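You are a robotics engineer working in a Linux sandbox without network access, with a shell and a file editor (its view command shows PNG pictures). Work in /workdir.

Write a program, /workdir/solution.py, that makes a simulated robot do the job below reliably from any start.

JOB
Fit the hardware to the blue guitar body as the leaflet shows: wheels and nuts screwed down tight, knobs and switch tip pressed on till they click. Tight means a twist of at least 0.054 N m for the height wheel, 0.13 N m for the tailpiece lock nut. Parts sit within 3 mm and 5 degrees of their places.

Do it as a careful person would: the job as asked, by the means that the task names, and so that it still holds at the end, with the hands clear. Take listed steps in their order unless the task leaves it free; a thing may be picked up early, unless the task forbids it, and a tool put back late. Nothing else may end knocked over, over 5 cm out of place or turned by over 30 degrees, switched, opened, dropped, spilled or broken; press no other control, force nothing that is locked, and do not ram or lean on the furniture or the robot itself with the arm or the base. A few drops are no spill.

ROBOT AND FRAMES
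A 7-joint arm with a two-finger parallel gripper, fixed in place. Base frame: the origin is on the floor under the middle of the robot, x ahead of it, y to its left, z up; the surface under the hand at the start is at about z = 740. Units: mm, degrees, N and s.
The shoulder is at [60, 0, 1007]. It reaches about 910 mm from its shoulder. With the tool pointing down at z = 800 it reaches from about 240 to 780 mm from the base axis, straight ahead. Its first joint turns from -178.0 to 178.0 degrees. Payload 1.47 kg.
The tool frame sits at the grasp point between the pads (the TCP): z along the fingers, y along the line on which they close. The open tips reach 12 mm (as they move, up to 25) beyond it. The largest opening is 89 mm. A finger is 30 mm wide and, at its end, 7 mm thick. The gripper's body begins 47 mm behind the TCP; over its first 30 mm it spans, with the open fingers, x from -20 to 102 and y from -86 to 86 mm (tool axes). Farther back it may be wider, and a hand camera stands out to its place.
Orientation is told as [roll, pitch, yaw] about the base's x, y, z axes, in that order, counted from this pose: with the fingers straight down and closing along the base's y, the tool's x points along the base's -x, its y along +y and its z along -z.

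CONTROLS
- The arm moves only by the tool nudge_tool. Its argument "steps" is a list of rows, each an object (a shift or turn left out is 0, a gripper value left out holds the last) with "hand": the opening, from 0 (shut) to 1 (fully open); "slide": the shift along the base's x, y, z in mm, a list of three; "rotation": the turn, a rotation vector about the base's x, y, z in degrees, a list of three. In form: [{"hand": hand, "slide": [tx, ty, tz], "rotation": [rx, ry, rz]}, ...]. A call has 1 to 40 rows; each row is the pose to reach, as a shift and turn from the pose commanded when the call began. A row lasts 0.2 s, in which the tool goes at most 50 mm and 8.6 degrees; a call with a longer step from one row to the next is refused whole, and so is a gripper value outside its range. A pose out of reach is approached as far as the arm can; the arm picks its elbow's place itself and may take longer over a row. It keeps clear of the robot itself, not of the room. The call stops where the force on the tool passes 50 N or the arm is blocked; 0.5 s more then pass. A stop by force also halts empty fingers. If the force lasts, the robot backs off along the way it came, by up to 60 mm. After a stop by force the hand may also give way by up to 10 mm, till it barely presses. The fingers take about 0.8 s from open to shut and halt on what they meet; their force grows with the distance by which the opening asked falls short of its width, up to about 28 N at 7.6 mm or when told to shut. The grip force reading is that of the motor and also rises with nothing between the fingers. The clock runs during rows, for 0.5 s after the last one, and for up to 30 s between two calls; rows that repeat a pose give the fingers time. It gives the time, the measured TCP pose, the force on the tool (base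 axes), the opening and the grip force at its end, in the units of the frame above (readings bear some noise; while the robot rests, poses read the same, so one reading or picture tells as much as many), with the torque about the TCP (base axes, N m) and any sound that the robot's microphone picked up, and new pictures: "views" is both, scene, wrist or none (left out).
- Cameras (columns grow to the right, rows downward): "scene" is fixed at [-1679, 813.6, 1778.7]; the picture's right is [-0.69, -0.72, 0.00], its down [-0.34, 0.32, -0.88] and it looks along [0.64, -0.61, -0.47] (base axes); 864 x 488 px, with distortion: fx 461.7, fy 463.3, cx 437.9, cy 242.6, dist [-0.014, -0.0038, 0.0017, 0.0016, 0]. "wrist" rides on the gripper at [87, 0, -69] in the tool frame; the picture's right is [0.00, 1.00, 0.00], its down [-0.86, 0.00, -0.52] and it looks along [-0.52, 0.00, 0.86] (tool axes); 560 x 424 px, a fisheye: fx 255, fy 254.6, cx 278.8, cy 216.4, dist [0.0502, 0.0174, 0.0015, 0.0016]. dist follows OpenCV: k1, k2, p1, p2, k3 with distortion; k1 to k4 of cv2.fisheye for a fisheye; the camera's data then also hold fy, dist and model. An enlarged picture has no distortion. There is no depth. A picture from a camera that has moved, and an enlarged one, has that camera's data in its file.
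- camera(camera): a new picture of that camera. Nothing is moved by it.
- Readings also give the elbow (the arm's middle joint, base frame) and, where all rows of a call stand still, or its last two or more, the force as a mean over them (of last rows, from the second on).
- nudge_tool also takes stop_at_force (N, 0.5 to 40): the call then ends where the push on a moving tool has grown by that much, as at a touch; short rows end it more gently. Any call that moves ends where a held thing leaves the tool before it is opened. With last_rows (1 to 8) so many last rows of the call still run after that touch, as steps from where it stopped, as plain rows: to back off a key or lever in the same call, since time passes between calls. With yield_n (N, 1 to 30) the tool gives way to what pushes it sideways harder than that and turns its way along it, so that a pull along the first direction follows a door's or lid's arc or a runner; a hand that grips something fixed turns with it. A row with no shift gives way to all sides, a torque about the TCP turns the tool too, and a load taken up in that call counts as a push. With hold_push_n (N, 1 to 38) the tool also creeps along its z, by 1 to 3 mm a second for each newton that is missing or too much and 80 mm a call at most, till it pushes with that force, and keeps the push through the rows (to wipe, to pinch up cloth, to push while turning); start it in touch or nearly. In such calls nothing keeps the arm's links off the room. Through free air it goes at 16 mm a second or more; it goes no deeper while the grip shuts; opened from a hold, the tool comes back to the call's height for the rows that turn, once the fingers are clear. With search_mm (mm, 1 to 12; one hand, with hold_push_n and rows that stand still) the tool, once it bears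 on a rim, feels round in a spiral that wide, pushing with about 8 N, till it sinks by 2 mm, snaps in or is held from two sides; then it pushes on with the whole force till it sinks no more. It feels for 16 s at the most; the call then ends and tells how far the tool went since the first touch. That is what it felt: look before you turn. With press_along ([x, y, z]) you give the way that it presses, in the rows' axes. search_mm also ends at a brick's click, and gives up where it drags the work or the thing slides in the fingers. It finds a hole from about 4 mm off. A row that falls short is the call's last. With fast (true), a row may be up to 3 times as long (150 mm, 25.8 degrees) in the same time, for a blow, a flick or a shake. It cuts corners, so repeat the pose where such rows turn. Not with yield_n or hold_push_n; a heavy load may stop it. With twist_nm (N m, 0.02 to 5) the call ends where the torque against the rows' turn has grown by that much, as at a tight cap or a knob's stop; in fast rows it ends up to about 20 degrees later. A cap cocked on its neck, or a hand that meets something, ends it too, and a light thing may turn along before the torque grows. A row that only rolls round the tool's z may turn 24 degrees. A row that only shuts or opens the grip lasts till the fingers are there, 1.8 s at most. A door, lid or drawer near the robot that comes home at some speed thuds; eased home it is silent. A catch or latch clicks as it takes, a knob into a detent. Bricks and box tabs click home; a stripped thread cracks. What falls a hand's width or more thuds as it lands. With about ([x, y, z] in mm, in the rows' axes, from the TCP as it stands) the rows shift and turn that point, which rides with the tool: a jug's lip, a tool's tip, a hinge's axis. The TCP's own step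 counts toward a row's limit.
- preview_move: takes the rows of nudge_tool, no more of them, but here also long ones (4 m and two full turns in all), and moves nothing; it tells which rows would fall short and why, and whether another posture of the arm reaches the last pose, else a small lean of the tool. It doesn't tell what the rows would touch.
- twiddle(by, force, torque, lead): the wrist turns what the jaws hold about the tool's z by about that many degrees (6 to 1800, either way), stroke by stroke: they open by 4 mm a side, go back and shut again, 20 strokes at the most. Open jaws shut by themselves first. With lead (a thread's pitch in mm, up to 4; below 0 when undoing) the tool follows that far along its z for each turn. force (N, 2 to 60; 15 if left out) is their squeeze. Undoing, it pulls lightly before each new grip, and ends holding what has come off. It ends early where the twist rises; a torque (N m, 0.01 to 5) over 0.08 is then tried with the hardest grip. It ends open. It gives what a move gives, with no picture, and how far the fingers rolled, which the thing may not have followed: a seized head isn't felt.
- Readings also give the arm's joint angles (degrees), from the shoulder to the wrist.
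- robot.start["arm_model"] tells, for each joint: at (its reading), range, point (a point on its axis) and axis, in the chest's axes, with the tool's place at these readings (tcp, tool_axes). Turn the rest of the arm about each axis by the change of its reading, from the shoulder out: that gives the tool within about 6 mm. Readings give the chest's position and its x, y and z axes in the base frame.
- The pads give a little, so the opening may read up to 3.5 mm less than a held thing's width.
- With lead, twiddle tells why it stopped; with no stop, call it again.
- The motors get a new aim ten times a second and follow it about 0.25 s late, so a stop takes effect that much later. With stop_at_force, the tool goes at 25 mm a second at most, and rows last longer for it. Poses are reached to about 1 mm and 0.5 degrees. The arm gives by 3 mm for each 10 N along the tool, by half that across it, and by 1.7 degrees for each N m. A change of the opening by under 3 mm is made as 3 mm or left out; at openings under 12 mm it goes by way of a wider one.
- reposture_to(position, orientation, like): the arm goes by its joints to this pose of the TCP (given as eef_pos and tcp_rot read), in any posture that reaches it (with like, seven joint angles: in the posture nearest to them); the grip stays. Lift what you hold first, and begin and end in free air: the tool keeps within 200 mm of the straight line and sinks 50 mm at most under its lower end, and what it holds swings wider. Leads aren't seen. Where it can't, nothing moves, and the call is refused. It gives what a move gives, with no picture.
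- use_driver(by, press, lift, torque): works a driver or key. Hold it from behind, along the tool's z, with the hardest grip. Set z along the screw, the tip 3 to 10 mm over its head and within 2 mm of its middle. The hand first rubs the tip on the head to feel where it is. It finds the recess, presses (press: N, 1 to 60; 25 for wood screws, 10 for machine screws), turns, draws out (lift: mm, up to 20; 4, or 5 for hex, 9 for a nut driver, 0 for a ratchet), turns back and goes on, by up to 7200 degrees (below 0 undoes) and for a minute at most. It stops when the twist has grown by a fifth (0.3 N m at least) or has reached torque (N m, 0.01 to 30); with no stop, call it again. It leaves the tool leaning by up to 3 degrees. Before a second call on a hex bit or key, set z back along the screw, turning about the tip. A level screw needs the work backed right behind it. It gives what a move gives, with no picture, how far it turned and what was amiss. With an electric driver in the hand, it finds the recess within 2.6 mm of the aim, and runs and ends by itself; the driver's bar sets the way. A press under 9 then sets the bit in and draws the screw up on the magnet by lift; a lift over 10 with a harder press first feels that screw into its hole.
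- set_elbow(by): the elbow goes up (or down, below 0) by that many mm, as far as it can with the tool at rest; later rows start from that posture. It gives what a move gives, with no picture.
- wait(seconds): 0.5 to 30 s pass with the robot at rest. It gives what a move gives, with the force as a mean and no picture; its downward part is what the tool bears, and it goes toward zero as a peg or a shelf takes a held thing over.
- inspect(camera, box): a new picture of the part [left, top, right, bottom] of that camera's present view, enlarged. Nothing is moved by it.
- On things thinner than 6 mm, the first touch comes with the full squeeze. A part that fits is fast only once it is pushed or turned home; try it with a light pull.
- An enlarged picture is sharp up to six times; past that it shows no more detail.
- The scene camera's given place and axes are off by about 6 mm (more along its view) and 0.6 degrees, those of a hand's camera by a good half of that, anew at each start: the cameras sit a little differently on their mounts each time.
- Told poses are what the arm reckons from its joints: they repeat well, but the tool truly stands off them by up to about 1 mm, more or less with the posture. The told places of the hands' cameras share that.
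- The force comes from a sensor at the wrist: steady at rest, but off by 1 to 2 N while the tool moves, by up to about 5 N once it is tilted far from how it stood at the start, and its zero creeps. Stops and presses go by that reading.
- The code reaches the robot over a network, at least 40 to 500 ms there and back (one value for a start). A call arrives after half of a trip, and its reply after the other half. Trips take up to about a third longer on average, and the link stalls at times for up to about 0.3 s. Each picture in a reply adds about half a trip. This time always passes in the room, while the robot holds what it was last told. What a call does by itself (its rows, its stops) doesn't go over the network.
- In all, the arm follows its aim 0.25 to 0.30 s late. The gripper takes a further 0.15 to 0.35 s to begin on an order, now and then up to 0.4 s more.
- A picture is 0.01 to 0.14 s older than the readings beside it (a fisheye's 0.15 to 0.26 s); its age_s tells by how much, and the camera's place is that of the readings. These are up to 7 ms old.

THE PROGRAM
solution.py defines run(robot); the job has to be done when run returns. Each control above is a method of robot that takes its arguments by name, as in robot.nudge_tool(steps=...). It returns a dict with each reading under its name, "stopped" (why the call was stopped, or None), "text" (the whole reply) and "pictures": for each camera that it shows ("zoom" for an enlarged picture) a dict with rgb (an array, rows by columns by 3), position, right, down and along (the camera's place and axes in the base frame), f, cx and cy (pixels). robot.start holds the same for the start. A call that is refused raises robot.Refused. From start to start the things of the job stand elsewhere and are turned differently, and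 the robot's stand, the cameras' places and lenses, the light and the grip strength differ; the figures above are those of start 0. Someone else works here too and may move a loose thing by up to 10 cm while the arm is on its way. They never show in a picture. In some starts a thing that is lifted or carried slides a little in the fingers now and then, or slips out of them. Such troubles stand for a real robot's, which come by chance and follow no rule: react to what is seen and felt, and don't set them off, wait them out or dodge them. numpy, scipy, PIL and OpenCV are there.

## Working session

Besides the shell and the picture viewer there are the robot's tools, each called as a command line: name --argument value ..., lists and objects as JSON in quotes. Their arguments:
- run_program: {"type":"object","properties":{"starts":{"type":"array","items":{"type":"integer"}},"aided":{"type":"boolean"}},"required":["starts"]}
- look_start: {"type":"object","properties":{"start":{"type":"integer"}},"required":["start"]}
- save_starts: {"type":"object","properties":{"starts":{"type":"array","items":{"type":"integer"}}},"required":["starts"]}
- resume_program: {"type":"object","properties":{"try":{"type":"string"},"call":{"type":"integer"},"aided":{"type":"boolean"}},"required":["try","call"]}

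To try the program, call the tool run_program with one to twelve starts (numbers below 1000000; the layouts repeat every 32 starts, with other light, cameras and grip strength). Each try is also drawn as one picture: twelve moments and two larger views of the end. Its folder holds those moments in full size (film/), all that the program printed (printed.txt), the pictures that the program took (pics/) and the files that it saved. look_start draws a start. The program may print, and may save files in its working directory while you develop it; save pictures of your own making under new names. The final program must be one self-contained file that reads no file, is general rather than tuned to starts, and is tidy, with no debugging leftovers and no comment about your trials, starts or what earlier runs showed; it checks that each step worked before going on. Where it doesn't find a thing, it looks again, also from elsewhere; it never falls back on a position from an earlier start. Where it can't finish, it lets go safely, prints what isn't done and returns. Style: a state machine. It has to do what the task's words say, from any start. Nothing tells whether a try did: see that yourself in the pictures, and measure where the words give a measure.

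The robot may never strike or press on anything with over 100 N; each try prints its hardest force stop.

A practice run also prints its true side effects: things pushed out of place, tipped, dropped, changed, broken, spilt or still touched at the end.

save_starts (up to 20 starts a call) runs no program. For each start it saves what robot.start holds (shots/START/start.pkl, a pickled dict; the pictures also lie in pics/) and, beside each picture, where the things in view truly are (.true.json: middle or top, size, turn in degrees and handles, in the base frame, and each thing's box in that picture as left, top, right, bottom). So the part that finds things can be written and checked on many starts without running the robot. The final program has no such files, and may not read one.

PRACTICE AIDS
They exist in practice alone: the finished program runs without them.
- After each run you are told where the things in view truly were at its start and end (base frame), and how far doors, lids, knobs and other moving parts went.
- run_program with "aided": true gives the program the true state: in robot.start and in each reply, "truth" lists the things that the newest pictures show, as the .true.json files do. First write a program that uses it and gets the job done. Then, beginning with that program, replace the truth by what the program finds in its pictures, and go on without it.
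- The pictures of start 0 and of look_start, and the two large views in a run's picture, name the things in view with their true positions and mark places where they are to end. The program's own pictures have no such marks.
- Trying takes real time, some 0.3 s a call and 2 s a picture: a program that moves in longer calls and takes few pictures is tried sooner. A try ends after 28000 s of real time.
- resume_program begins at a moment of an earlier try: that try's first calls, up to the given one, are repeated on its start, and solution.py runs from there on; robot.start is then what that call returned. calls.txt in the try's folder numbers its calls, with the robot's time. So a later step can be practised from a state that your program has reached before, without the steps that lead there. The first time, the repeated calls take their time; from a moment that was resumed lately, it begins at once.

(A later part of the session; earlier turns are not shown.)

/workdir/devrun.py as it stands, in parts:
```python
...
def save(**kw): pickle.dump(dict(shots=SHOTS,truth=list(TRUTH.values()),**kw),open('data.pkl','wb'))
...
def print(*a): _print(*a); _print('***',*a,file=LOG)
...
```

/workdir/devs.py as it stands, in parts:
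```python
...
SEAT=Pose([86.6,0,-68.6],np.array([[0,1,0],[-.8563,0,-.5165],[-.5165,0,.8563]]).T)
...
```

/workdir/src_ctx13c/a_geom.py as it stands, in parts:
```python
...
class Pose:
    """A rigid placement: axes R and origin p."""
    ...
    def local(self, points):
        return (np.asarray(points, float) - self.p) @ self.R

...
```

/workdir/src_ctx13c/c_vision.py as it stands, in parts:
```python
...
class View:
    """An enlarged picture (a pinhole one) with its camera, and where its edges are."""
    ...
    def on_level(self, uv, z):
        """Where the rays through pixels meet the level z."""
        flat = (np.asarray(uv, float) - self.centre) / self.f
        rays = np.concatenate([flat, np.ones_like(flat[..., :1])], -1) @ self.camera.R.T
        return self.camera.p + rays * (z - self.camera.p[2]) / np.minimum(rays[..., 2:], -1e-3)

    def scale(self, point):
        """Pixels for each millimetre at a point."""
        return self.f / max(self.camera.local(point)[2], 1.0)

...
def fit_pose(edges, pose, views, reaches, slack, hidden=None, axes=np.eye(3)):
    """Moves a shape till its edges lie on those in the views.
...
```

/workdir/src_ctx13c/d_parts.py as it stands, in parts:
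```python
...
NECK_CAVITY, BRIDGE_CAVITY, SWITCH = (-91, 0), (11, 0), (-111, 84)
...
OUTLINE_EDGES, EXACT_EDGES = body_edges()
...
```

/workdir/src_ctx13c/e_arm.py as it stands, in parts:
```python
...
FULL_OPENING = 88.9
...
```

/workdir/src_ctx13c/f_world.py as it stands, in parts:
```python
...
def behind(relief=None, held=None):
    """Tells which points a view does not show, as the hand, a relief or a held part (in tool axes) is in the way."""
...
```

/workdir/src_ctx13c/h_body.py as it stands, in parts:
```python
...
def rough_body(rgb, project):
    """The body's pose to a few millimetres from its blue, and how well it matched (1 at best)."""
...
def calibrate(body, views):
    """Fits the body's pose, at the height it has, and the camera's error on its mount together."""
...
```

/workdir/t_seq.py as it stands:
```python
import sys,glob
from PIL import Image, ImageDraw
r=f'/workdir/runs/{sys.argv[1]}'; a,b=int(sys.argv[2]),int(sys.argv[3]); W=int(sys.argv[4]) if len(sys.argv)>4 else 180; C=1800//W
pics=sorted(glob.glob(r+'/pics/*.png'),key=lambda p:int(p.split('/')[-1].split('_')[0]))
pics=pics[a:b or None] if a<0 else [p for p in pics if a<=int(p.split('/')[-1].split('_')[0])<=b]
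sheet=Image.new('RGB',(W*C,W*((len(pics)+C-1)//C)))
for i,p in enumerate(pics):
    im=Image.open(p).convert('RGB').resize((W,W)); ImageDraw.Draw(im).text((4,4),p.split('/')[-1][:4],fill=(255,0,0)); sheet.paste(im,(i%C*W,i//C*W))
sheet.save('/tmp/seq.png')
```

View /tmp/seq.png

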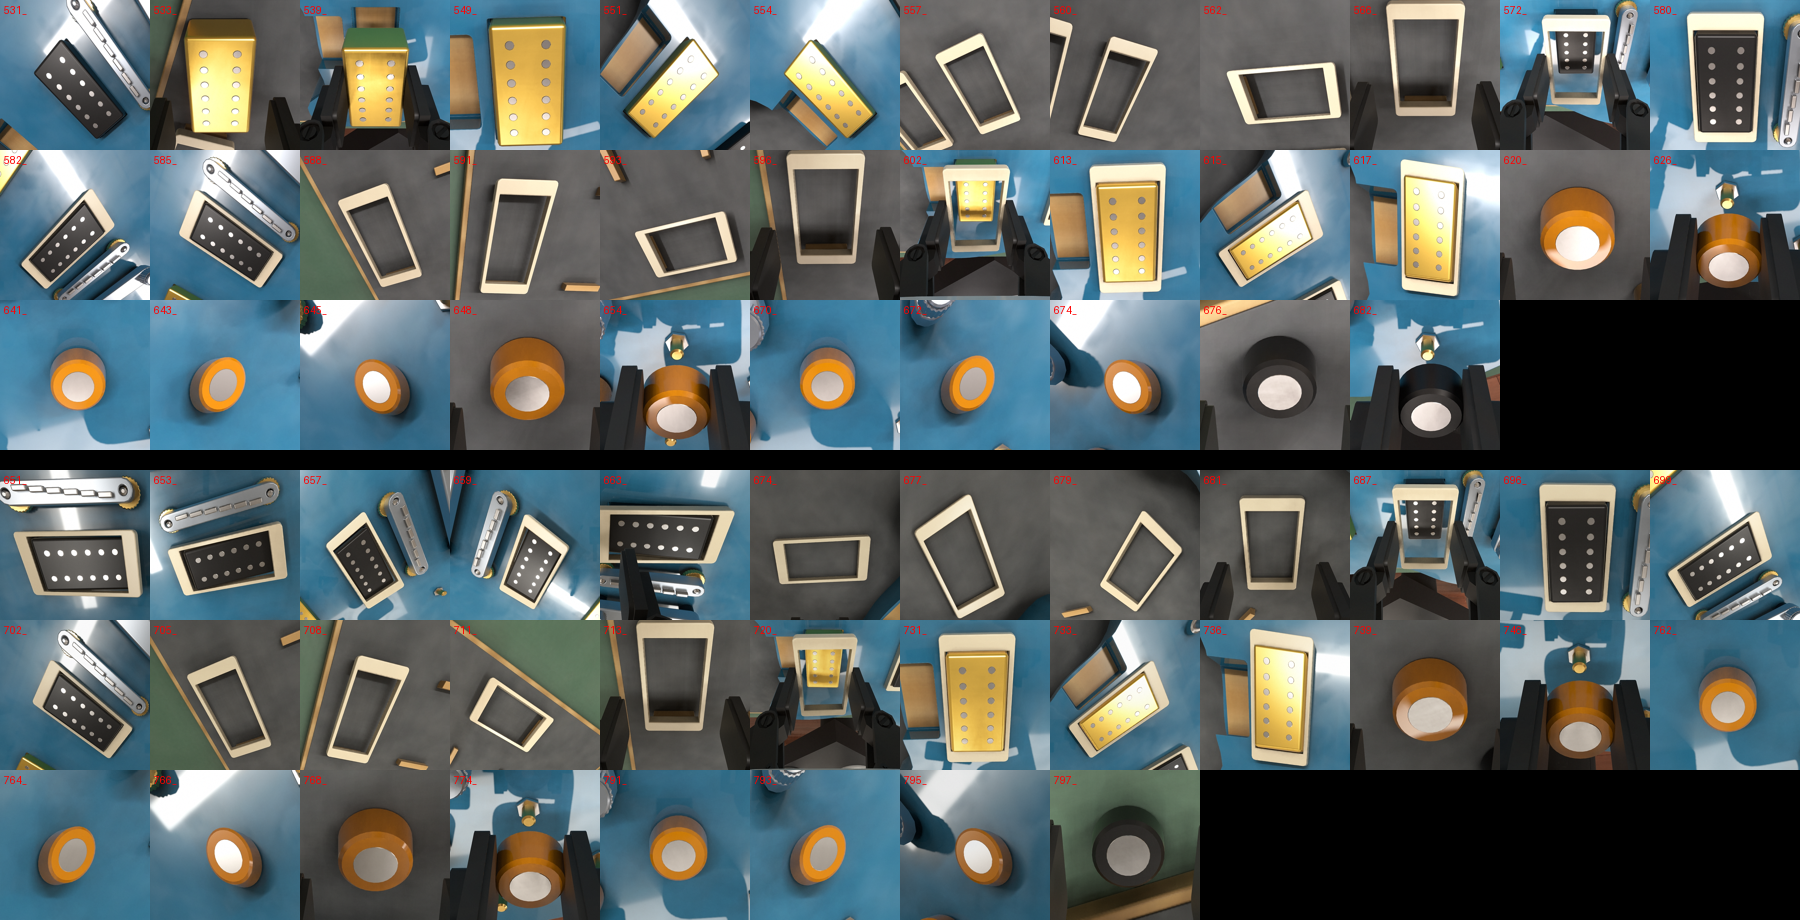

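```bash
cd /workdir; ./py t_seq.py 062_start3009 612 660 225; cp /tmp/seq.png /tmp/s1.png; ./py t_seq.py 062_start3008 -24 0 225; python3 -c "
from PIL import Image
a,b=Image.open('/tmp/s1.png'),Image.open('/tmp/seq.png'); c=Image.new('RGB',(1800,a.height+b.height+20)); c.paste(a,(0,0)); c.paste(b,(0,a.height+20)); c.save('/tmp/seq.png'); print(c.size)"
```

```text
(1800, 1370)
```

View /tmp/seq.png

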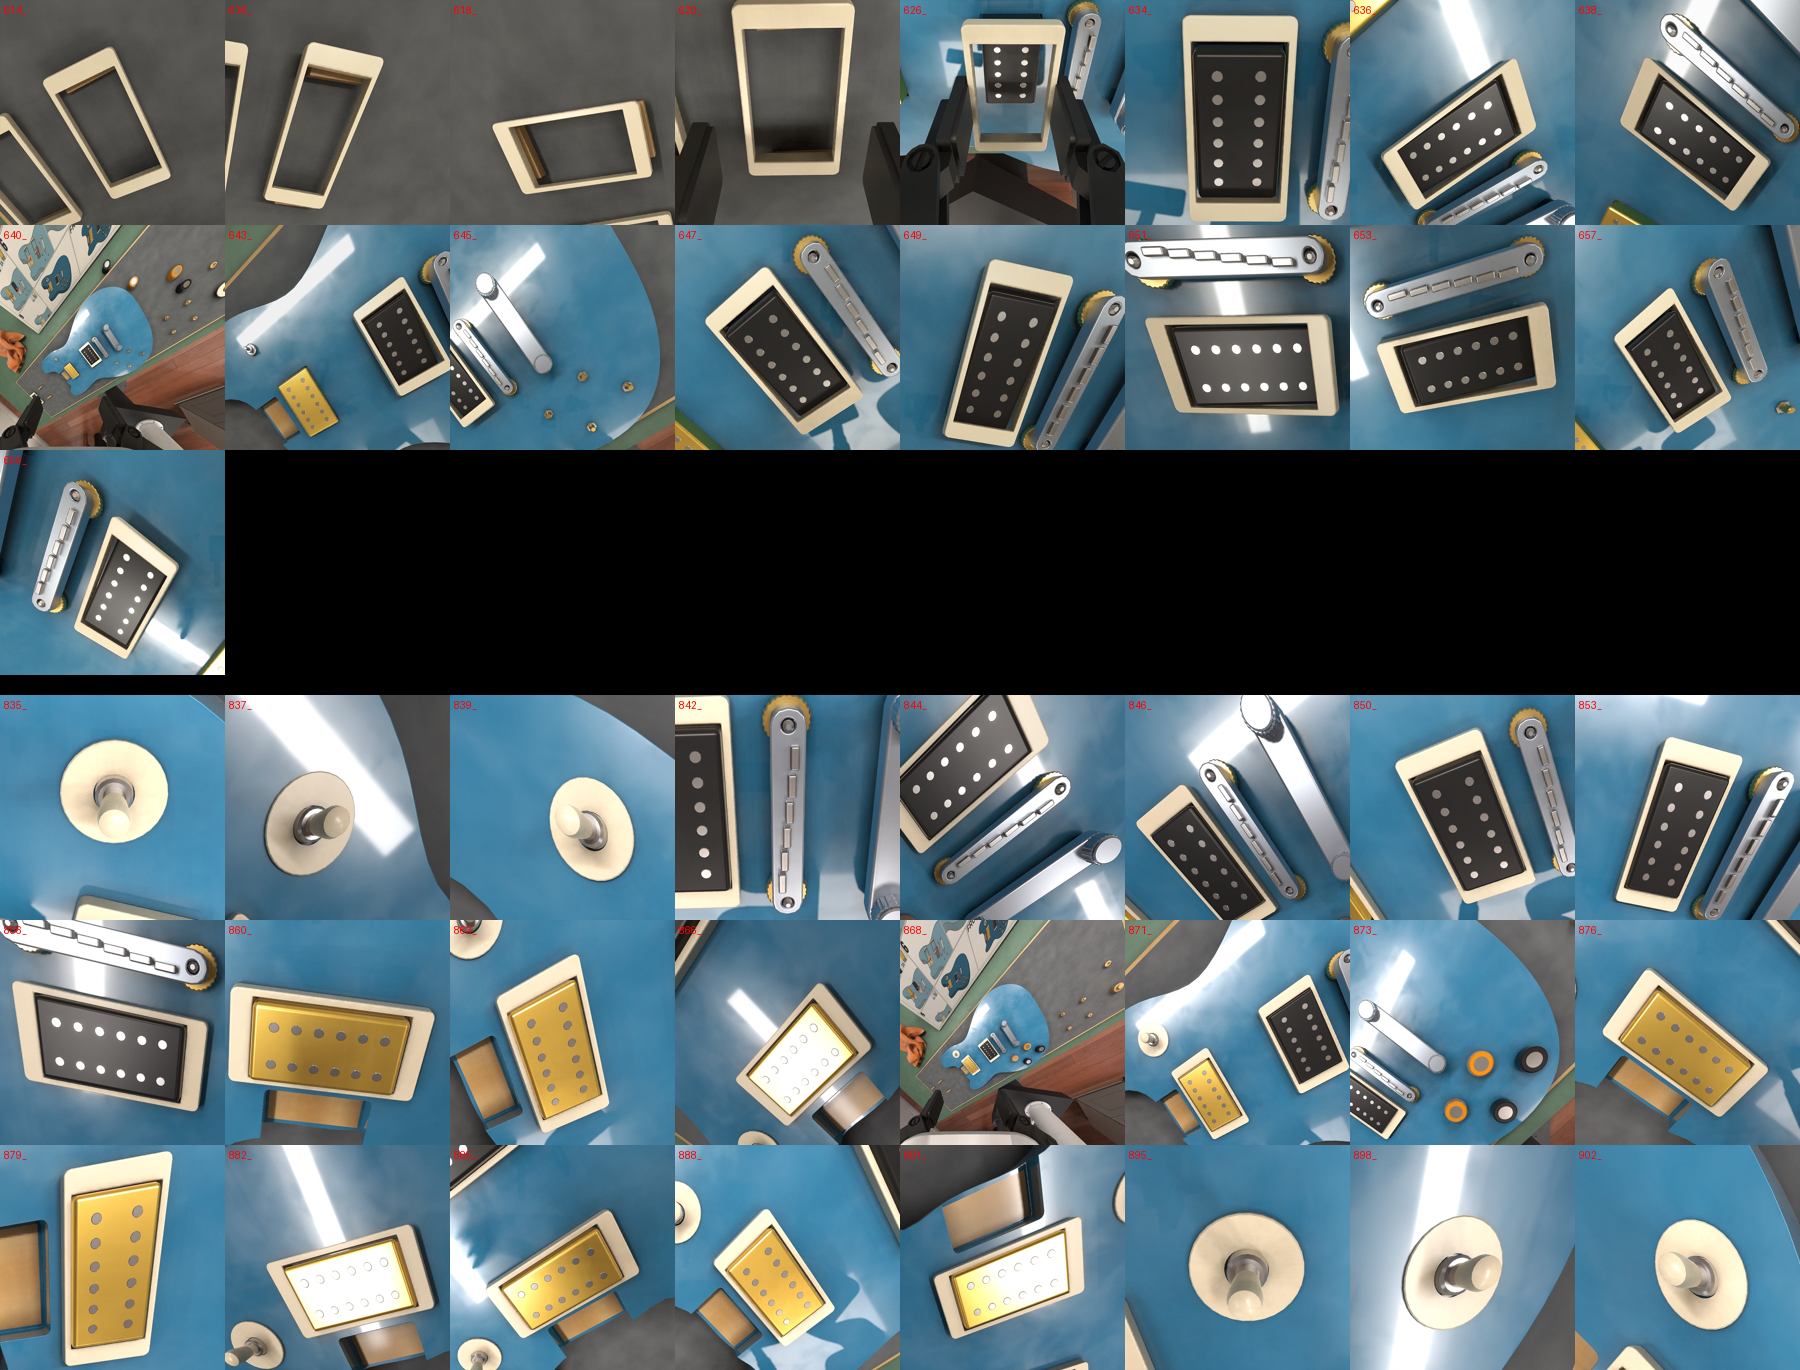

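```bash
cd /workdir; export OMP_NUM_THREADS=1 OPENBLAS_NUM_THREADS=1; nproc; cat > t_rs.py <<'E'
from devs import *
import glob as _g, sys, json
from PIL import Image
def load(p,mount=None,opening=FULL_OPENING):
    j=json.load(open(p[:-4]+'.json')); j['rgb']=np.array(Image.open(p).convert('RGB'))
    return View(j,SEAT,mount or Pose(),opening)
def prep(r):
    pics=sorted(_g.glob(r+'/pics/*zoom*.png'),key=lambda p:int(p.split('/')[-1].split('_')[0]))
    v=load(pics[0]); body,m=rough_body(v.rgb,v.project)
    body=fit_pose(OUTLINE_EDGES,body,[v],(10,10,6,6,3,3),(20,20,1,.05,.05,5),behind()); body=Pose([*body.p[:2],796.8],body.R)
    views=[load(p) for p in pics[2:14]]; body,mount=calibrate(body,views)
    groups=[]
    for i,p in enumerate(pics[14:]):
        j=json.load(open(p[:-4]+'.json')); j['rgb']=np.zeros((*Image.open(p).size[::-1],3),np.uint8); v=View(j,SEAT,mount,FULL_OPENING)
        c=body.local(v.on_level(np.array(v.rgb.shape[1::-1])/2,body.p[2]+3)); h=v.camera.p[2]-body.p[2]
        for at in (BRIDGE_CAVITY,NECK_CAVITY):
            if np.hypot(*(c[:2]-at))<17 and 175<h<250 and v.rgb.shape[0]/v.scale(body@(*at,0))<190:
                if groups and groups[-1][0]==at and groups[-1][2]==i-1 and len(groups[-1][1])<3: groups[-1][1].append(p); groups[-1][2]=i
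                else: groups.append([at,[p],i])
    return body,mount,[(g[0],g[1]) for g in groups if len(g[1])>1]
if __name__=='__main__':
    runs=[r for r in sorted(_g.glob('/workdir/runs/053_*')+_g.glob('/workdir/runs/062_*')) if not r.endswith('start30')]
    for r in runs[int(sys.argv[1])::4]:
        body,mount,groups=prep(r); pickle.dump(((body.p,body.R),(mount.p,mount.R),groups),open('/tmp/rs_'+r.split('/')[-1]+'.pkl','wb')); print(r,len(groups),flush=True)
E
time (for i in 0 1 2 3; do ./py t_rs.py $i > /tmp/f$i.txt 2>&1 & done; wait); cat /tmp/f?.txt | tail -30 | tr '\n' ' '; grep -n "def agreement" -B2 -A22 src/c_vision.py; grep -n "def match_edges" -A40 src/c_vision.py
```

```text
1
/workdir/runs/053_start1002 6 /workdir/runs/053_start24 5 /workdir/runs/053_start28 5 /workdir/runs/062_start3008 5 /workdir/runs/062_start3013 4 /workdir/runs/062_start3020 5 /workdir/runs/053_start1011 5 /workdir/runs/053_start25 0 /workdir/runs/053_start29 5 /workdir/runs/062_start3009 3 /workdir/runs/062_start3015 2 /workdir/runs/062_start3021 5 /workdir/runs/053_start22 4 /workdir/runs/053_start26 2 /workdir/runs/053_start31 5 /workdir/runs/062_start3011 5 /workdir/runs/062_start3016 3 /workdir/runs/062_start3023 3 /workdir/runs/053_start23 3 /workdir/runs/053_start27 3 /workdir/runs/062_start3006 5 /workdir/runs/062_start3012 4 /workdir/runs/062_start3019 5 131-
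132-
133:def agreement(edges, pose, views, hidden=None, within=0.3):
134-    """The share of a shape's visible edges that the views show, and how many points that rests on."""
135-    good = total = 0.0
136-    for view in views:
137-        _, _, gap, found, weight, scale = match_edges(edges, pose, view, 3 * within, hidden)
138-        good += (weight * np.minimum(1.25 * found, 1) / (1 + (gap / max(within * scale, 1.0)) ** 4)).sum()
139-        total += weight.sum()
140-    return good / (total + 5), total
141-
142-
143-class EdgeMap:
144-    """Where a view has edges in each of eight directions, in hundredths on a coarse grid. Known edges count neither way."""
145-
146-    EVEN = 0.45
147-
148-    def __init__(self, view, cell, span, known=()):
149-        self.view, self.cell, self.span = view, cell, span
150-        t = view.tensor(1.2)
151-        size = 2 * np.hypot(t[..., 0], t[..., 1])
152-        maps = []
153-        for a in np.arange(8) * np.pi / 4:
154-            power = np.maximum(3 * (t[..., 0] * math.cos(a) + t[..., 1] * math.sin(a)) - size, 0)
155-            found = cv2.dilate(power / (power + 1.5), np.ones((cell + 1,) * 2, np.uint8))[::cell, ::cell]
76:def match_edges(edges, pose, view, reach, hidden=None, shift=(0, 0)):
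77-    """For each edge point that shows: where it is, its normal in the picture, and the way to the best edge near it."""
78-    points, uv, normal, weight = projected_edges(edges, pose, view)
79-    uv = uv + shift
80-    keep = view.shows(uv)
81-    if hidden is not None and keep.any():
82-        keep[keep] = ~hidden(points[keep], view)
83-    points, uv, normal, weight = points[keep], uv[keep], normal[keep], weight[keep]
84-    scale = view.scale(points.mean(0)) if len(points) else 1.0
85-    span = max(reach * scale, 2.5)
86-    blur = 1.2 if span < 14 else 2.4
87-    steps = np.linspace(-span, span, 2 * int(span / blur * 1.3 + 1) + 1)
88-    strength = view.contrast(uv[:, None] + steps[:, None] * normal[:, None], normal[:, None], blur)
89-    left, mid, right = strength[:, :-2], strength[:, 1:-1], strength[:, 2:]
90-    merit = (mid >= left) * (mid > right) * mid ** 2 / (mid ** 2 + 1.5) * (1 + 0.1 * np.log1p(mid))
91-    merit *= 1 - 0.6 * np.abs(steps[1:-1]) / span
92-    rows, best = np.arange(len(points)), merit.argmax(1)
93-    l, m, r = left[rows, best], mid[rows, best], right[rows, best]
94-    gap = steps[best + 1] + (steps[1] - steps[0]) * np.clip(0.5 * (l - r) / (l - 2 * m + r - 1e-9), -0.5, 0.5)
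95-    found = (merit[rows, best] > 0) * m ** 2 / (m ** 2 + 1.5)
96-    return points, normal, gap, found, weight, scale
97-
98-
99-def edge_equations(points, normal, view, about):
100-    """How each gap closes as the shape moves (shift, turn about a point) and as the camera does."""
101-    q = view.camera.local(points)
102-    pull = np.column_stack([normal, -(normal * q[:, :2]).sum(1) / q[:, 2]]) * view.f / q[:, 2:]
103-    world = pull @ view.camera.R.T
104-    return np.hstack([world, np.cross(points - about, world)]), -np.hstack([pull, np.cross(q, pull)])
105-
106-
107-def trust(gap, found, weight, reach, scale):
108-    """Weights of matched edges, such that stray ones count for little."""
109-    spread = max(0.35 * reach * scale, 0.7)
110-    return weight * found / (1 + (gap / spread) ** 2) ** 2 / spread ** 2
111-
112-
113-def fit_pose(edges, pose, views, reaches, slack, hidden=None, axes=np.eye(3)):
114-    """Moves a shape till its edges lie on those in the views.
115-
116-    slack: how far (mm along, degrees about the given axes) the shape is thought to be from where it starts.
real	0m16.157s
user	0m28.350s
sys	0m1.488s
```

```bash
cd /workdir && cmp solution.py final_v2.py && echo same && wc solution.py && ls -d tries/* 2>/dev/null | tail -15; ls | head -100
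```

```text
same
  2334  14938 121201 solution.py
base.py
cal1.py
cal2.py
cal3.py
cal4.py
cal5.py
cal6.py
dev.py
devck.py
devrun.py
devs.py
devv.py
e1.py
e10.py
e11.py
e12.py
e13.py
e14.py
e15.py
e16.py
e2.py
e3.py
e4.py
e5.py
e6.py
e7.py
e8.py
e9.py
ed.py
final_v1.py
final_v2.py
layouts.json
lg
lg2
mech.py
mk.sh
mkf.sh
mount12.npy
p_close.py
p_collect.py
p_find.py
p_full.py
p_m0.py
p_m1.py
p_res.py
p_survey.py
pics
pr
py
runs
shots
solution.py
src
src_ctx10
src_ctx11a
src_ctx11b
src_ctx12a
src_ctx13a
src_ctx13b
src_ctx13c
src_ctx6
src_ctx7
src_ctx8
src_ctx9
st.py
start0
t_205.py
t_205b.py
t_236.py
t_30.py
t_az.py
t_blob.py
t_cal.py
t_chk.py
t_d.py
t_end.py
t_first.py
t_flip.py
t_flip2.py
t_hand.py
t_j.py
t_k.py
t_leaf.py
t_leaf2.py
t_list.py
t_mc.py
t_mc2.py
t_model.py
t_names.py
t_ov.py
t_over.py
t_plan.py
t_rec.py
t_ring.py
t_rs.py
t_seq.py
t_seq2.py
t_show.py
t_tip.py
```

```bash
cd /workdir && ls runs | tail -30; ls runs/*062* | head -30; cat t_end.py; cat t_rs.py
```

```text
053_start1011
053_start22
053_start23
053_start24
053_start25
053_start26
053_start27
053_start28
053_start29
053_start30
053_start31
055_start30
056_start30
057_start30
061_start2014
061_start2052
061_start2053
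061_start30
062_start3006
062_start3008
062_start3009
062_start3011
062_start3012
062_start3013
062_start3015
062_start3016
062_start3019
062_start3020
062_start3021
062_start3023
runs/062_start3006:
calls.txt
film
film.png
pics
printed.txt
solution.py

runs/062_start3008:
calls.txt
film
film.png
pics
printed.txt
solution.py

runs/062_start3009:
calls.txt
film
film.png
pics
printed.txt
solution.py

runs/062_start3011:
calls.txt
film
film.png
pics
printed.txt
import sys,glob
from PIL import Image, ImageDraw
runs=sorted(glob.glob(f'/workdir/runs/{sys.argv[1]}_start*')); W=300
sheet=Image.new('RGB',(W*6,W*((len(runs)+2)//3)))
for i,r in enumerate(runs):
    pics=sorted(glob.glob(r+'/pics/*.png'),key=lambda p:int(p.split('/')[-1].split('_')[0]))
    for k,p in enumerate(pics[-2:]):
        im=Image.open(p).convert('RGB').resize((W,W)); ImageDraw.Draw(im).text((4,4),r.split('_')[-1],fill=(255,0,0))
        sheet.paste(im,((i%3*2+k)*W,i//3*W))
sheet.save('/tmp/end.png')
from devs import *
import glob as _g, sys, json
from PIL import Image
def load(p,mount=None,opening=FULL_OPENING):
    j=json.load(open(p[:-4]+'.json')); j['rgb']=np.array(Image.open(p).convert('RGB'))
    return View(j,SEAT,mount or Pose(),opening)
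def prep(r):
    pics=sorted(_g.glob(r+'/pics/*zoom*.png'),key=lambda p:int(p.split('/')[-1].split('_')[0]))
    v=load(pics[0]); body,m=rough_body(v.rgb,v.project)
    body=fit_pose(OUTLINE_EDGES,body,[v],(10,10,6,6,3,3),(20,20,1,.05,.05,5),behind()); body=Pose([*body.p[:2],796.8],body.R)
    views=[load(p) for p in pics[2:14]]; body,mount=calibrate(body,views)
    groups=[]
    for i,p in enumerate(pics[14:]):
        j=json.load(open(p[:-4]+'.json')); j['rgb']=np.zeros((*Image.open(p).size[::-1],3),np.uint8); v=View(j,SEAT,mount,FULL_OPENING)
        c=body.local(v.on_level(np.array(v.rgb.shape[1::-1])/2,body.p[2]+3)); h=v.camera.p[2]-body.p[2]
        for at in (BRIDGE_CAVITY,NECK_CAVITY):
            if np.hypot(*(c[:2]-at))<17 and 175<h<250 and v.rgb.shape[0]/v.scale(body@(*at,0))<190:
                if groups and groups[-1][0]==at and groups[-1][2]==i-1 and len(groups[-1][1])<3: groups[-1][1].append(p); groups[-1][2]=i
                else: groups.append([at,[p],i])
    return body,mount,[(g[0],g[1]) for g in groups if len(g[1])>1]
if __name__=='__main__':
    runs=[r for r in sorted(_g.glob('/workdir/runs/053_*')+_g.glob('/workdir/runs/062_*')) if not r.endswith('start30')]
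    for r in runs[int(sys.argv[1])::4]:
        body,mount,groups=prep(r); pickle.dump(((body.p,body.R),(mount.p,mount.R),groups),open('/tmp/rs_'+r.split('/')[-1]+'.pkl','wb')); print(r,len(groups),flush=True)
```

```bash
cd /workdir && sed -n 1,420p solution.py
```

```text
import collections
import contextlib
import enum
import functools
import itertools
import math
from typing import NamedTuple

import cv2
import numpy as np
from scipy.spatial import ConvexHull
from scipy.spatial.transform import Rotation

# ---------------------------------------------------------------- geometry

X, Y, Z = np.eye(3)


def unit(v):
    v = np.asarray(v, float)
    return v / (np.linalg.norm(v, axis=-1, keepdims=True) + 1e-12)


def spin(vector):
    """Rotation matrix of a rotation vector in radians."""
    return cv2.Rodrigues(np.asarray(vector, float))[0]


def turn(axis, degrees):
    return spin(unit(axis) * math.radians(degrees))


def turn_vector(R):
    """Rotation vector of a matrix, in degrees."""
    return Rotation.from_matrix(R).as_rotvec(degrees=True)


def angle(a, b):
    return math.degrees(math.acos(np.clip(unit(a) @ unit(b), -1, 1)))


def swing(a, b):
    """The shortest rotation that takes direction a to direction b."""
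    axis = np.cross(a, b)
    if np.linalg.norm(axis) < 1e-9:
        axis = np.cross(a, X if abs(unit(a)[0]) < 0.9 else Y)
    return turn(axis, angle(a, b))


def bearing(v):
    return math.degrees(math.atan2(v[1], v[0]))


def heading(degrees):
    return np.array([math.cos(math.radians(degrees)), math.sin(math.radians(degrees)), 0.0])


def wrap(degrees):
    return (degrees + 180) % 360 - 180


def plan_distance(a, b):
    return np.linalg.norm((np.asarray(a) - b)[..., :2], axis=-1)


class Pose:
    """A rigid placement: axes R and origin p."""

    def __init__(self, p=(0, 0, 0), R=np.eye(3)):
        self.p, self.R = np.array(p, float), np.array(R, float)

    def __matmul__(self, other):
        if isinstance(other, Pose):
            return Pose(self.R @ other.p + self.p, self.R @ other.R)
        return np.asarray(other, float) @ self.R.T + self.p

    def inverse(self):
        return Pose(-self.R.T @ self.p, self.R.T)

    def local(self, points):
        return (np.asarray(points, float) - self.p) @ self.R

    def shifted(self, by):
        return Pose(self.p + by, self.R)

    def turned(self, R, about):
        return Pose(about + R @ (self.p - about), R @ self.R)

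    @property
    def axis(self):
        return self.R[:, 2]


# ---------------------------------------------------------------- shapes


class Edges:
    """Points on a shape's edges, with tangents and the normals of the two faces that meet there.

    Each shows where it is part of the outline; one with a crease weight also shows on the inside.
    """

    def __init__(self, rows):
        self.rows = rows = np.asarray(rows, float).reshape(-1, 13)
        self.point, self.tangent = rows[:, 0:3], rows[:, 3:6]
        self.face1, self.face2, self.crease = rows[:, 6:9], rows[:, 9:12], rows[:, 12]

    def __add__(self, other):
        return Edges(np.vstack([self.rows, other.rows]))

    def placed(self, pose):
        turned = [v @ pose.R.T for v in (self.tangent, self.face1, self.face2)]
        return Edges(np.column_stack([pose @ self.point, *turned, self.crease]))


def rounded_path(half, sides):
    """Points round a rectangle (which may shrink to a line or a point), with outward normals."""
    angles = (np.arange(sides) * 360 / sides).reshape(4, -1)
    points, normals = [], []
    for quarter, sign in zip(angles, ((1, 1), (-1, 1), (-1, -1), (1, -1))):
        for a in [*quarter, quarter[0] + 90]:
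            points.append([sign[0] * half[0], sign[1] * half[1], 0.0])
            normals.append(heading(a))
    return np.array(points), np.array(normals)


def swept_edges(path, normals, profile, pitch, upright=0.0):
    """Edges of a profile of (offset, height, crease) points swept round a closed path."""
    rings = [path + r * normals + z * Z for r, z, _ in profile]
    along = np.roll(rings[int(np.argmax([r for r, _, _ in profile]))], -1, 0)
    along = along - rings[int(np.argmax([r for r, _, _ in profile]))]
    keep = np.linalg.norm(along, axis=1) > 1e-6
    outward = unit(np.cross(along[keep], Z))
    slopes = [(0.0, -1.0)] + [unit([b[1] - a[1], a[0] - b[0]]) for a, b in zip(profile, profile[1:])] + [(0.0, 1.0)]
    faces = [outward * nr + nz * Z for nr, nz in slopes]
    rows = []
    for k, ring in enumerate(rings):
        start, step = ring[keep], np.roll(ring, -1, 0)[keep] - ring[keep]
        ends = np.cumsum(np.linalg.norm(step, axis=1))
        count = max(12, int(ends[-1] / pitch))
        for s in (np.arange(count) + 0.5) * ends[-1] / count:
            i = int(np.searchsorted(ends, s))
            at = start[i] + step[i] - unit(step[i]) * (ends[i] - s)
            rows.append([*at, *unit(step[i]), *faces[k][i], *faces[k + 1][i], profile[k][2]])
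        if k + 1 < len(rings) and profile[k + 1][1] != profile[k][1]:
            rise = rings[k + 1][keep] - start
            count = int(np.linalg.norm(rise[0]) / pitch + 0.3)
            for i in range(len(start)):
                for s in (np.arange(count) + 0.5) / max(count, 1):
                    rows.append([*(start[i] + s * rise[i]), *unit(rise[i]), *faces[k + 1][i], *faces[k + 1][i - 1], upright])
    return Edges(rows)


def marking(at, radius, half=(0, 0), facing=1, pitch=1.2, weight=1.0):
    """A closed line drawn on a flat face that looks up (facing 1) or down (-1)."""
    edges = swept_edges(*rounded_path(half, 32), [(radius, 0, weight)], pitch).placed(Pose(at))
    edges.face1[:] = edges.face2[:] = facing * Z
    return edges


class Solid:
    """A profile of (radius, height, crease) points swept round a rectangle of the given half sizes."""

    def __init__(self, profile, half=(0, 0), at=(0, 0, 0), sides=32):
        self.profile, self.half, self.at, self.sides = profile, np.array(half, float), np.array(at, float), sides
        self.radii, self.heights = np.array(profile, float)[:, :2].T

    def edges(self, pitch):
        return swept_edges(*rounded_path(self.half, self.sides), self.profile, pitch).placed(Pose(self.at))

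    def distance(self, points):
        """About how far points lie outside (below 0: inside)."""
        q = points - self.at
        over = np.abs(q[..., :2]) - self.half
        side = np.linalg.norm(np.maximum(over, 0), axis=-1) + np.minimum(over.max(-1), 0)
        side = side - np.interp(q[..., 2], self.heights, self.radii)
        end = np.maximum(self.heights[0] - q[..., 2], q[..., 2] - self.heights[-1])
        return np.hypot(np.maximum(side, 0), np.maximum(end, 0)) + np.minimum(np.maximum(side, end), 0)

    def hull(self):
        path, normals = rounded_path(self.half, 24)
        return np.vstack([path + r * normals + z * Z for r, z, _ in self.profile]) + self.at


def block(low, high):
    low, high = np.array(low, float), np.array(high, float)
    return Solid([(0.01, low[2], 1), (0.01, high[2], 1)], (high - low)[:2] / 2, [*(low + high)[:2] / 2, 0])


# ---------------------------------------------------------------- pictures and edge fitting


def sample(image, uv):
    """Values of an image at an array of pixel positions."""
    flat = np.asarray(uv, np.float32).reshape(-1, 2)
    padded = np.vstack([flat, np.zeros((-len(flat) % 512 + 512, 2), np.float32)]).reshape(-1, 512, 2)
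    values = cv2.remap(image, padded, None, cv2.INTER_LINEAR, borderMode=cv2.BORDER_CONSTANT)
    return values.reshape(-1, *image.shape[2:])[:len(flat)].reshape(*uv.shape[:-1], *image.shape[2:])


def camera_pose(picture):
    axes = np.array([picture["right"], picture["down"], picture["along"]]).T
    return Pose(picture["position"], Rotation.from_matrix(axes).as_matrix())


class View:
    """An enlarged picture (a pinhole one) with its camera, and where its edges are."""

    def __init__(self, picture, seat, mount, opening):
        self.rgb = np.ascontiguousarray(picture["rgb"])
        self.f, self.centre = picture["f"], np.array([picture["cx"], picture["cy"]])
        self.told = camera_pose(picture)
        self.camera, self.tool, self.opening = self.told @ mount, self.told @ seat.inverse(), opening
        self.tensors = {}

    def project(self, points):
        q = self.camera.local(points)
        return self.centre + self.f * q[..., :2] / np.maximum(q[..., 2:], 1.0)

    def on_level(self, uv, z):
        """Where the rays through pixels meet the level z."""
        flat = (np.asarray(uv, float) - self.centre) / self.f
        rays = np.concatenate([flat, np.ones_like(flat[..., :1])], -1) @ self.camera.R.T
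        return self.camera.p + rays * (z - self.camera.p[2]) / np.minimum(rays[..., 2:], -1e-3)

    def scale(self, point):
        """Pixels for each millimetre at a point."""
        return self.f / max(self.camera.local(point)[2], 1.0)

    def shows(self, uv):
        return ((uv > 3) & (uv < np.subtract(self.rgb.shape[1::-1], 4))).all(-1)

    def behind_hand(self, points):
        return behind_hand(self.tool.local(points), self.tool.local(self.camera.p), self.opening)

    def tensor(self, blur):
        """Colour gradients as (xx - yy, 2 xy), in units of the weakest edge that counts."""
        if blur not in self.tensors:
            image = cv2.GaussianBlur(np.sqrt(self.rgb.astype(np.float32) + 12), (0, 0), blur)
            gx, gy = (cv2.Sobel(image, cv2.CV_32F, *d) * blur / 8 for d in ((1, 0), (0, 1)))
            floor = 3.0 * math.sqrt(np.percentile((gx * gx + gy * gy).sum(2)[::3, ::3], 35)) + 0.1
            self.tensors[blur] = np.dstack([(gx * gx - gy * gy).sum(2), 2 * (gx * gy).sum(2)]) / floor ** 2
        return self.tensors[blur]

    def contrast(self, uv, normal, blur):
        """Strength of the edge across the given normals at pixels."""
        t = sample(self.tensor(blur), uv)
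        nx, ny = normal[..., 0], normal[..., 1]
        along = t[..., 0] * (nx * nx - ny * ny) + t[..., 1] * 2 * nx * ny
        return np.sqrt(np.maximum(3 * along - 2 * np.hypot(t[..., 0], t[..., 1]), 0))


def projected_edges(edges, pose, view):
    """The edge points that would show if nothing stood before them, with their pixels, normals there and weights."""
    sight = unit(pose.local(view.camera.p) - edges.point)
    a, b, end_on = (np.einsum("ij,ij->i", sight, v) for v in (edges.face1, edges.face2, edges.tangent))
    weight = np.where(a * b < 0, 1.0, edges.crease * (np.minimum(a, b) > 0.12)) * (np.abs(end_on) < 0.96)
    index = np.flatnonzero(weight)
    points = pose @ edges.point[index]
    uv = view.project(points)
    along = view.project(points + 0.2 * edges.tangent[index] @ pose.R.T) - uv
    return points, uv, unit(along[:, ::-1] * [1, -1]), weight[index]


def match_edges(edges, pose, view, reach, hidden=None, shift=(0, 0)):
    """For each edge point that shows: where it is, its normal in the picture, and the way to the best edge near it."""
    points, uv, normal, weight = projected_edges(edges, pose, view)
    uv = uv + shift
    keep = view.shows(uv)
    if hidden is not None and keep.any():
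        keep[keep] = ~hidden(points[keep], view)
    points, uv, normal, weight = points[keep], uv[keep], normal[keep], weight[keep]
    scale = view.scale(points.mean(0)) if len(points) else 1.0
    span = max(reach * scale, 2.5)
    blur = 1.2 if span < 14 else 2.4
    steps = np.linspace(-span, span, 2 * int(span / blur * 1.3 + 1) + 1)
    strength = view.contrast(uv[:, None] + steps[:, None] * normal[:, None], normal[:, None], blur)
    left, mid, right = strength[:, :-2], strength[:, 1:-1], strength[:, 2:]
    merit = (mid >= left) * (mid > right) * mid ** 2 / (mid ** 2 + 1.5) * (1 + 0.1 * np.log1p(mid))
    merit *= 1 - 0.6 * np.abs(steps[1:-1]) / span
    rows, best = np.arange(len(points)), merit.argmax(1)
    l, m, r = left[rows, best], mid[rows, best], right[rows, best]
    gap = steps[best + 1] + (steps[1] - steps[0]) * np.clip(0.5 * (l - r) / (l - 2 * m + r - 1e-9), -0.5, 0.5)
    found = (merit[rows, best] > 0) * m ** 2 / (m ** 2 + 1.5)
    return points, normal, gap, found, weight, scale


def edge_equations(points, normal, view, about):
    """How each gap closes as the shape moves (shift, turn about a point) and as the camera does."""
    q = view.camera.local(points)
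    pull = np.column_stack([normal, -(normal * q[:, :2]).sum(1) / q[:, 2]]) * view.f / q[:, 2:]
    world = pull @ view.camera.R.T
    return np.hstack([world, np.cross(points - about, world)]), -np.hstack([pull, np.cross(q, pull)])


def trust(gap, found, weight, reach, scale):
    """Weights of matched edges, such that stray ones count for little."""
    spread = max(0.35 * reach * scale, 0.7)
    return weight * found / (1 + (gap / spread) ** 2) ** 2 / spread ** 2


def fit_pose(edges, pose, views, reaches, slack, hidden=None, axes=np.eye(3)):
    """Moves a shape till its edges lie on those in the views.

    slack: how far (mm along, degrees about the given axes) the shape is thought to be from where it starts.
    """
    prior, both = pose, np.kron(np.eye(2), axes)
    stiffness = both @ np.diag(8 / np.r_[slack[:3], np.radians(slack[3:])] ** 2) @ both.T
    for reach in reaches:
        H, g = stiffness.copy(), stiffness @ np.r_[prior.p - pose.p, np.radians(turn_vector(prior.R @ pose.R.T))]
        for view in views:
            points, normal, gap, found, weight, scale = match_edges(edges, pose, view, reach, hidden)
            J = edge_equations(points, normal, view, pose.p)[0]
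            w = trust(gap, found, weight, reach, scale)
            H += J.T @ (J * w[:, None])
            g += J.T @ (w * gap)
        step = np.linalg.solve(H, g)
        pose = Pose(pose.p + step[:3], spin(step[3:]) @ pose.R)
    return pose


def agreement(edges, pose, views, hidden=None, within=0.3):
    """The share of a shape's visible edges that the views show, and how many points that rests on."""
    good = total = 0.0
    for view in views:
        _, _, gap, found, weight, scale = match_edges(edges, pose, view, 3 * within, hidden)
        good += (weight * np.minimum(1.25 * found, 1) / (1 + (gap / max(within * scale, 1.0)) ** 4)).sum()
        total += weight.sum()
    return good / (total + 5), total


class EdgeMap:
    """Where a view has edges in each of eight directions, in hundredths on a coarse grid. Known edges count neither way."""

    EVEN = 0.45

    def __init__(self, view, cell, span, known=()):
        self.view, self.cell, self.span = view, cell, span
        t = view.tensor(1.2)
        size = 2 * np.hypot(t[..., 0], t[..., 1])
        maps = []
        for a in np.arange(8) * np.pi / 4:
            power = np.maximum(3 * (t[..., 0] * math.cos(a) + t[..., 1] * math.sin(a)) - size, 0)
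            found = cv2.dilate(power / (power + 1.5), np.ones((cell + 1,) * 2, np.uint8))[::cell, ::cell]
            maps.append(cv2.GaussianBlur(found, (0, 0), 0.6) - self.EVEN)
        self.maps = np.rint(100 * np.array(maps)).astype(np.int8)
        for edges, pose in known:
            self.discount(edges, pose)
        padded = np.pad(self.maps, ((0, 0), (2 * span,) * 2, (2 * span,) * 2))
        self.windows = np.lib.stride_tricks.sliding_window_view(padded, (2 * span + 1,) * 2, (1, 2))

    def places(self, edges, pose, border):
        """Direction, row, column and weight of the edge points that face the view and lie in it or its border."""
        points, uv, normal, weight = projected_edges(edges, pose, self.view)
        column, row = np.rint(uv / self.cell).astype(int).T + border
        keep = (np.minimum(row, column) >= 0) & (row < self.maps.shape[1] + 2 * border) & (column < self.maps.shape[2] + 2 * border)
        direction = np.rint(np.arctan2(normal[:, 1], normal[:, 0]) * 8 / np.pi).astype(int) % 8
        return direction[keep], row[keep], column[keep], weight[keep], points[keep]

    def discount(self, edges, pose):
        direction, row, column, _, points = self.places(edges, pose, 0)
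        if len(points):
            mask = np.zeros(self.maps.shape, np.uint8)
            for nearby in (-1, 0, 1):
                mask[(direction + nearby) % 8, row, column] = 1
            radius = 1 + round(2.0 * self.view.scale(points.mean(0)) / self.cell)
            mask = np.array([cv2.dilate(m, np.ones((2 * radius + 1,) * 2, np.uint8)) for m in mask])
            self.maps[mask > 0] = np.minimum(self.maps[mask > 0], 0)

    def scores(self, edges, pose, hidden=None):
        """How well a shape's edges are met, for each shift by whole cells."""
        direction, row, column, weight, points = self.places(edges, pose, self.span)
        if hidden is not None:
            weight = weight * ~hidden(points, self.view)
        return np.einsum("i,ijk->jk", weight.astype(np.float32), self.windows[direction, row, column])

    def best_shift(self, edges, pose, hidden=None):
        """The shift in pixels that lays a shape best on the edges."""
        scores = self.scores(edges, pose, hidden)
        return (np.array(np.unravel_index(scores.argmax(), scores.shape))[::-1] - self.span) * self.cell


# ---------------------------------------------------------------- the things of the job (mm)

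BODY_OUTLINE = [
    (210, -6), (208, 50), (202, 78), (192, 102), (177, 123), (158, 138), (138, 148), (117, 154), (90, 154), (66, 150),
    (49, 144), (28, 133), (-13, 112), (-30, 105), (-48, 103), (-61, 106), (-102, 122), (-124, 126), (-145, 127),
    (-165, 126), (-188, 118), (-196, 110), (-204, 98), (-206, 90), (-204, 78), (-192, 66), (-171, 56), (-162, 49),
    (-155, 40), (-150, 28), (-143, 27), (-143, -27), (-148, -28), (-145, -48), (-146, -56), (-150, -62), (-165, -76),
    (-170, -86), (-169, -96), (-164, -106), (-156, -114), (-146, -118), (-132, -120), (-112, -121), (-83, -117),
    (-37, -105), (-25, -104), (-17, -106), (0, -112), (26, -131), (44, -142), (70, -152), (96, -156), (119, -156),
    (144, -151), (162, -142), (177, -128), (192, -106), (202, -79), (208, -50)]
BODY_HEIGHT = 44.0
BOARD_HALF, BOARD_HEIGHT, BOARD_RIM = (450.0, 175.0), 13.0, 4.0
BENCH_FRONT, BENCH_HALF = -210.0, 645.0
CAVITY_HALF, CAVITY_DEPTH = (19.85, 35.85), 17.0

# Places on the body: from the middle of its top, towards the tail and away from the knobs.
NECK_CAVITY, BRIDGE_CAVITY, SWITCH = (-91, 0), (11, 0), (-111, 84)
POSTS, STUDS = [(55, 37), (55, -37)], [(99, 41), (99, -41)]
INNER_POTS, OUTER_POTS = [(71, -88), (123, -76)], [(101, -128), (153, -112)]

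POST = [Solid([(2, 0, 0), (2, 18, 0.3), (1, 19, 1)])]
STUD = [Solid([(3, 0, 0), (3, 25, 0.3), (2, 26, 1)])]
POT = [Solid([(3, 2, 0), (3, 10.1, 1), (2.17, 11, 1)])]
LEVER = [Solid([(6, 0, 0), (6, 5, 0.5), (5, 6, 1)]), Solid([(3.6, 6, 0), (3.6, 11.5, 1)]),
         Solid([(1.75, 11.5, 0), (1.75, 21.4, 0.3), (1.16, 22, 1)])]
FITTINGS = ([(at, POST) for at in POSTS] + [(at, STUD) for at in STUDS]
            + [(at, POT) for at in INNER_POTS + OUTER_POTS] + [(SWITCH, LEVER)])

GREY, CREAM, YELLOW, ANY_TINT = (-1, 0.23), (-1, 0.45), (0.23, 1), (-1, 1)


def joined(list_of_edges):
    return sum(list_of_edges[1:], list_of_edges[0])


class Kind:
    """A kind of part: its solids about its foot's middle, the lines drawn on it, and how it is held.
```

```bash
cd /workdir && ls runs/062_start3013/film; python3 - <<'E'
from PIL import Image
import glob
for s in (3013,):
    for p in sorted(glob.glob(f'runs/062_start{s}/film/*')): print(p,Image.open(p).size)
    print(Image.open(f'runs/062_start{s}/film.png').size)
E
tail -30 runs/062_start3013/printed.txt
```

```text
00_0s.png
01_60s.png
02_102s.png
03_196s.png
04_288s.png
05_457s.png
06_700s.png
07_1100s.png
08_1337s.png
09_1650s.png
10_1932s.png
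11_2333s.png
runs/062_start3013/film/00_0s.png (640, 400)
runs/062_start3013/film/01_60s.png (640, 400)
runs/062_start3013/film/02_102s.png (640, 400)
runs/062_start3013/film/03_196s.png (640, 400)
runs/062_start3013/film/04_288s.png (640, 400)
runs/062_start3013/film/05_457s.png (640, 400)
runs/062_start3013/film/06_700s.png (640, 400)
runs/062_start3013/film/07_1100s.png (640, 400)
runs/062_start3013/film/08_1337s.png (640, 400)
runs/062_start3013/film/09_1650s.png (640, 400)
runs/062_start3013/film/10_1932s.png (640, 400)
runs/062_start3013/film/11_2333s.png (640, 400)
(1280, 1000)
Trouble in RESTAGE: the arm did not get where it was sent (stopped in row 11: the held thing left the tool; the commanded pose is now the measured one)
Trouble in HOVER: the arm did not get where it was sent (stopped in row 7: the held thing left the tool; the commanded pose is now the measured one)
```

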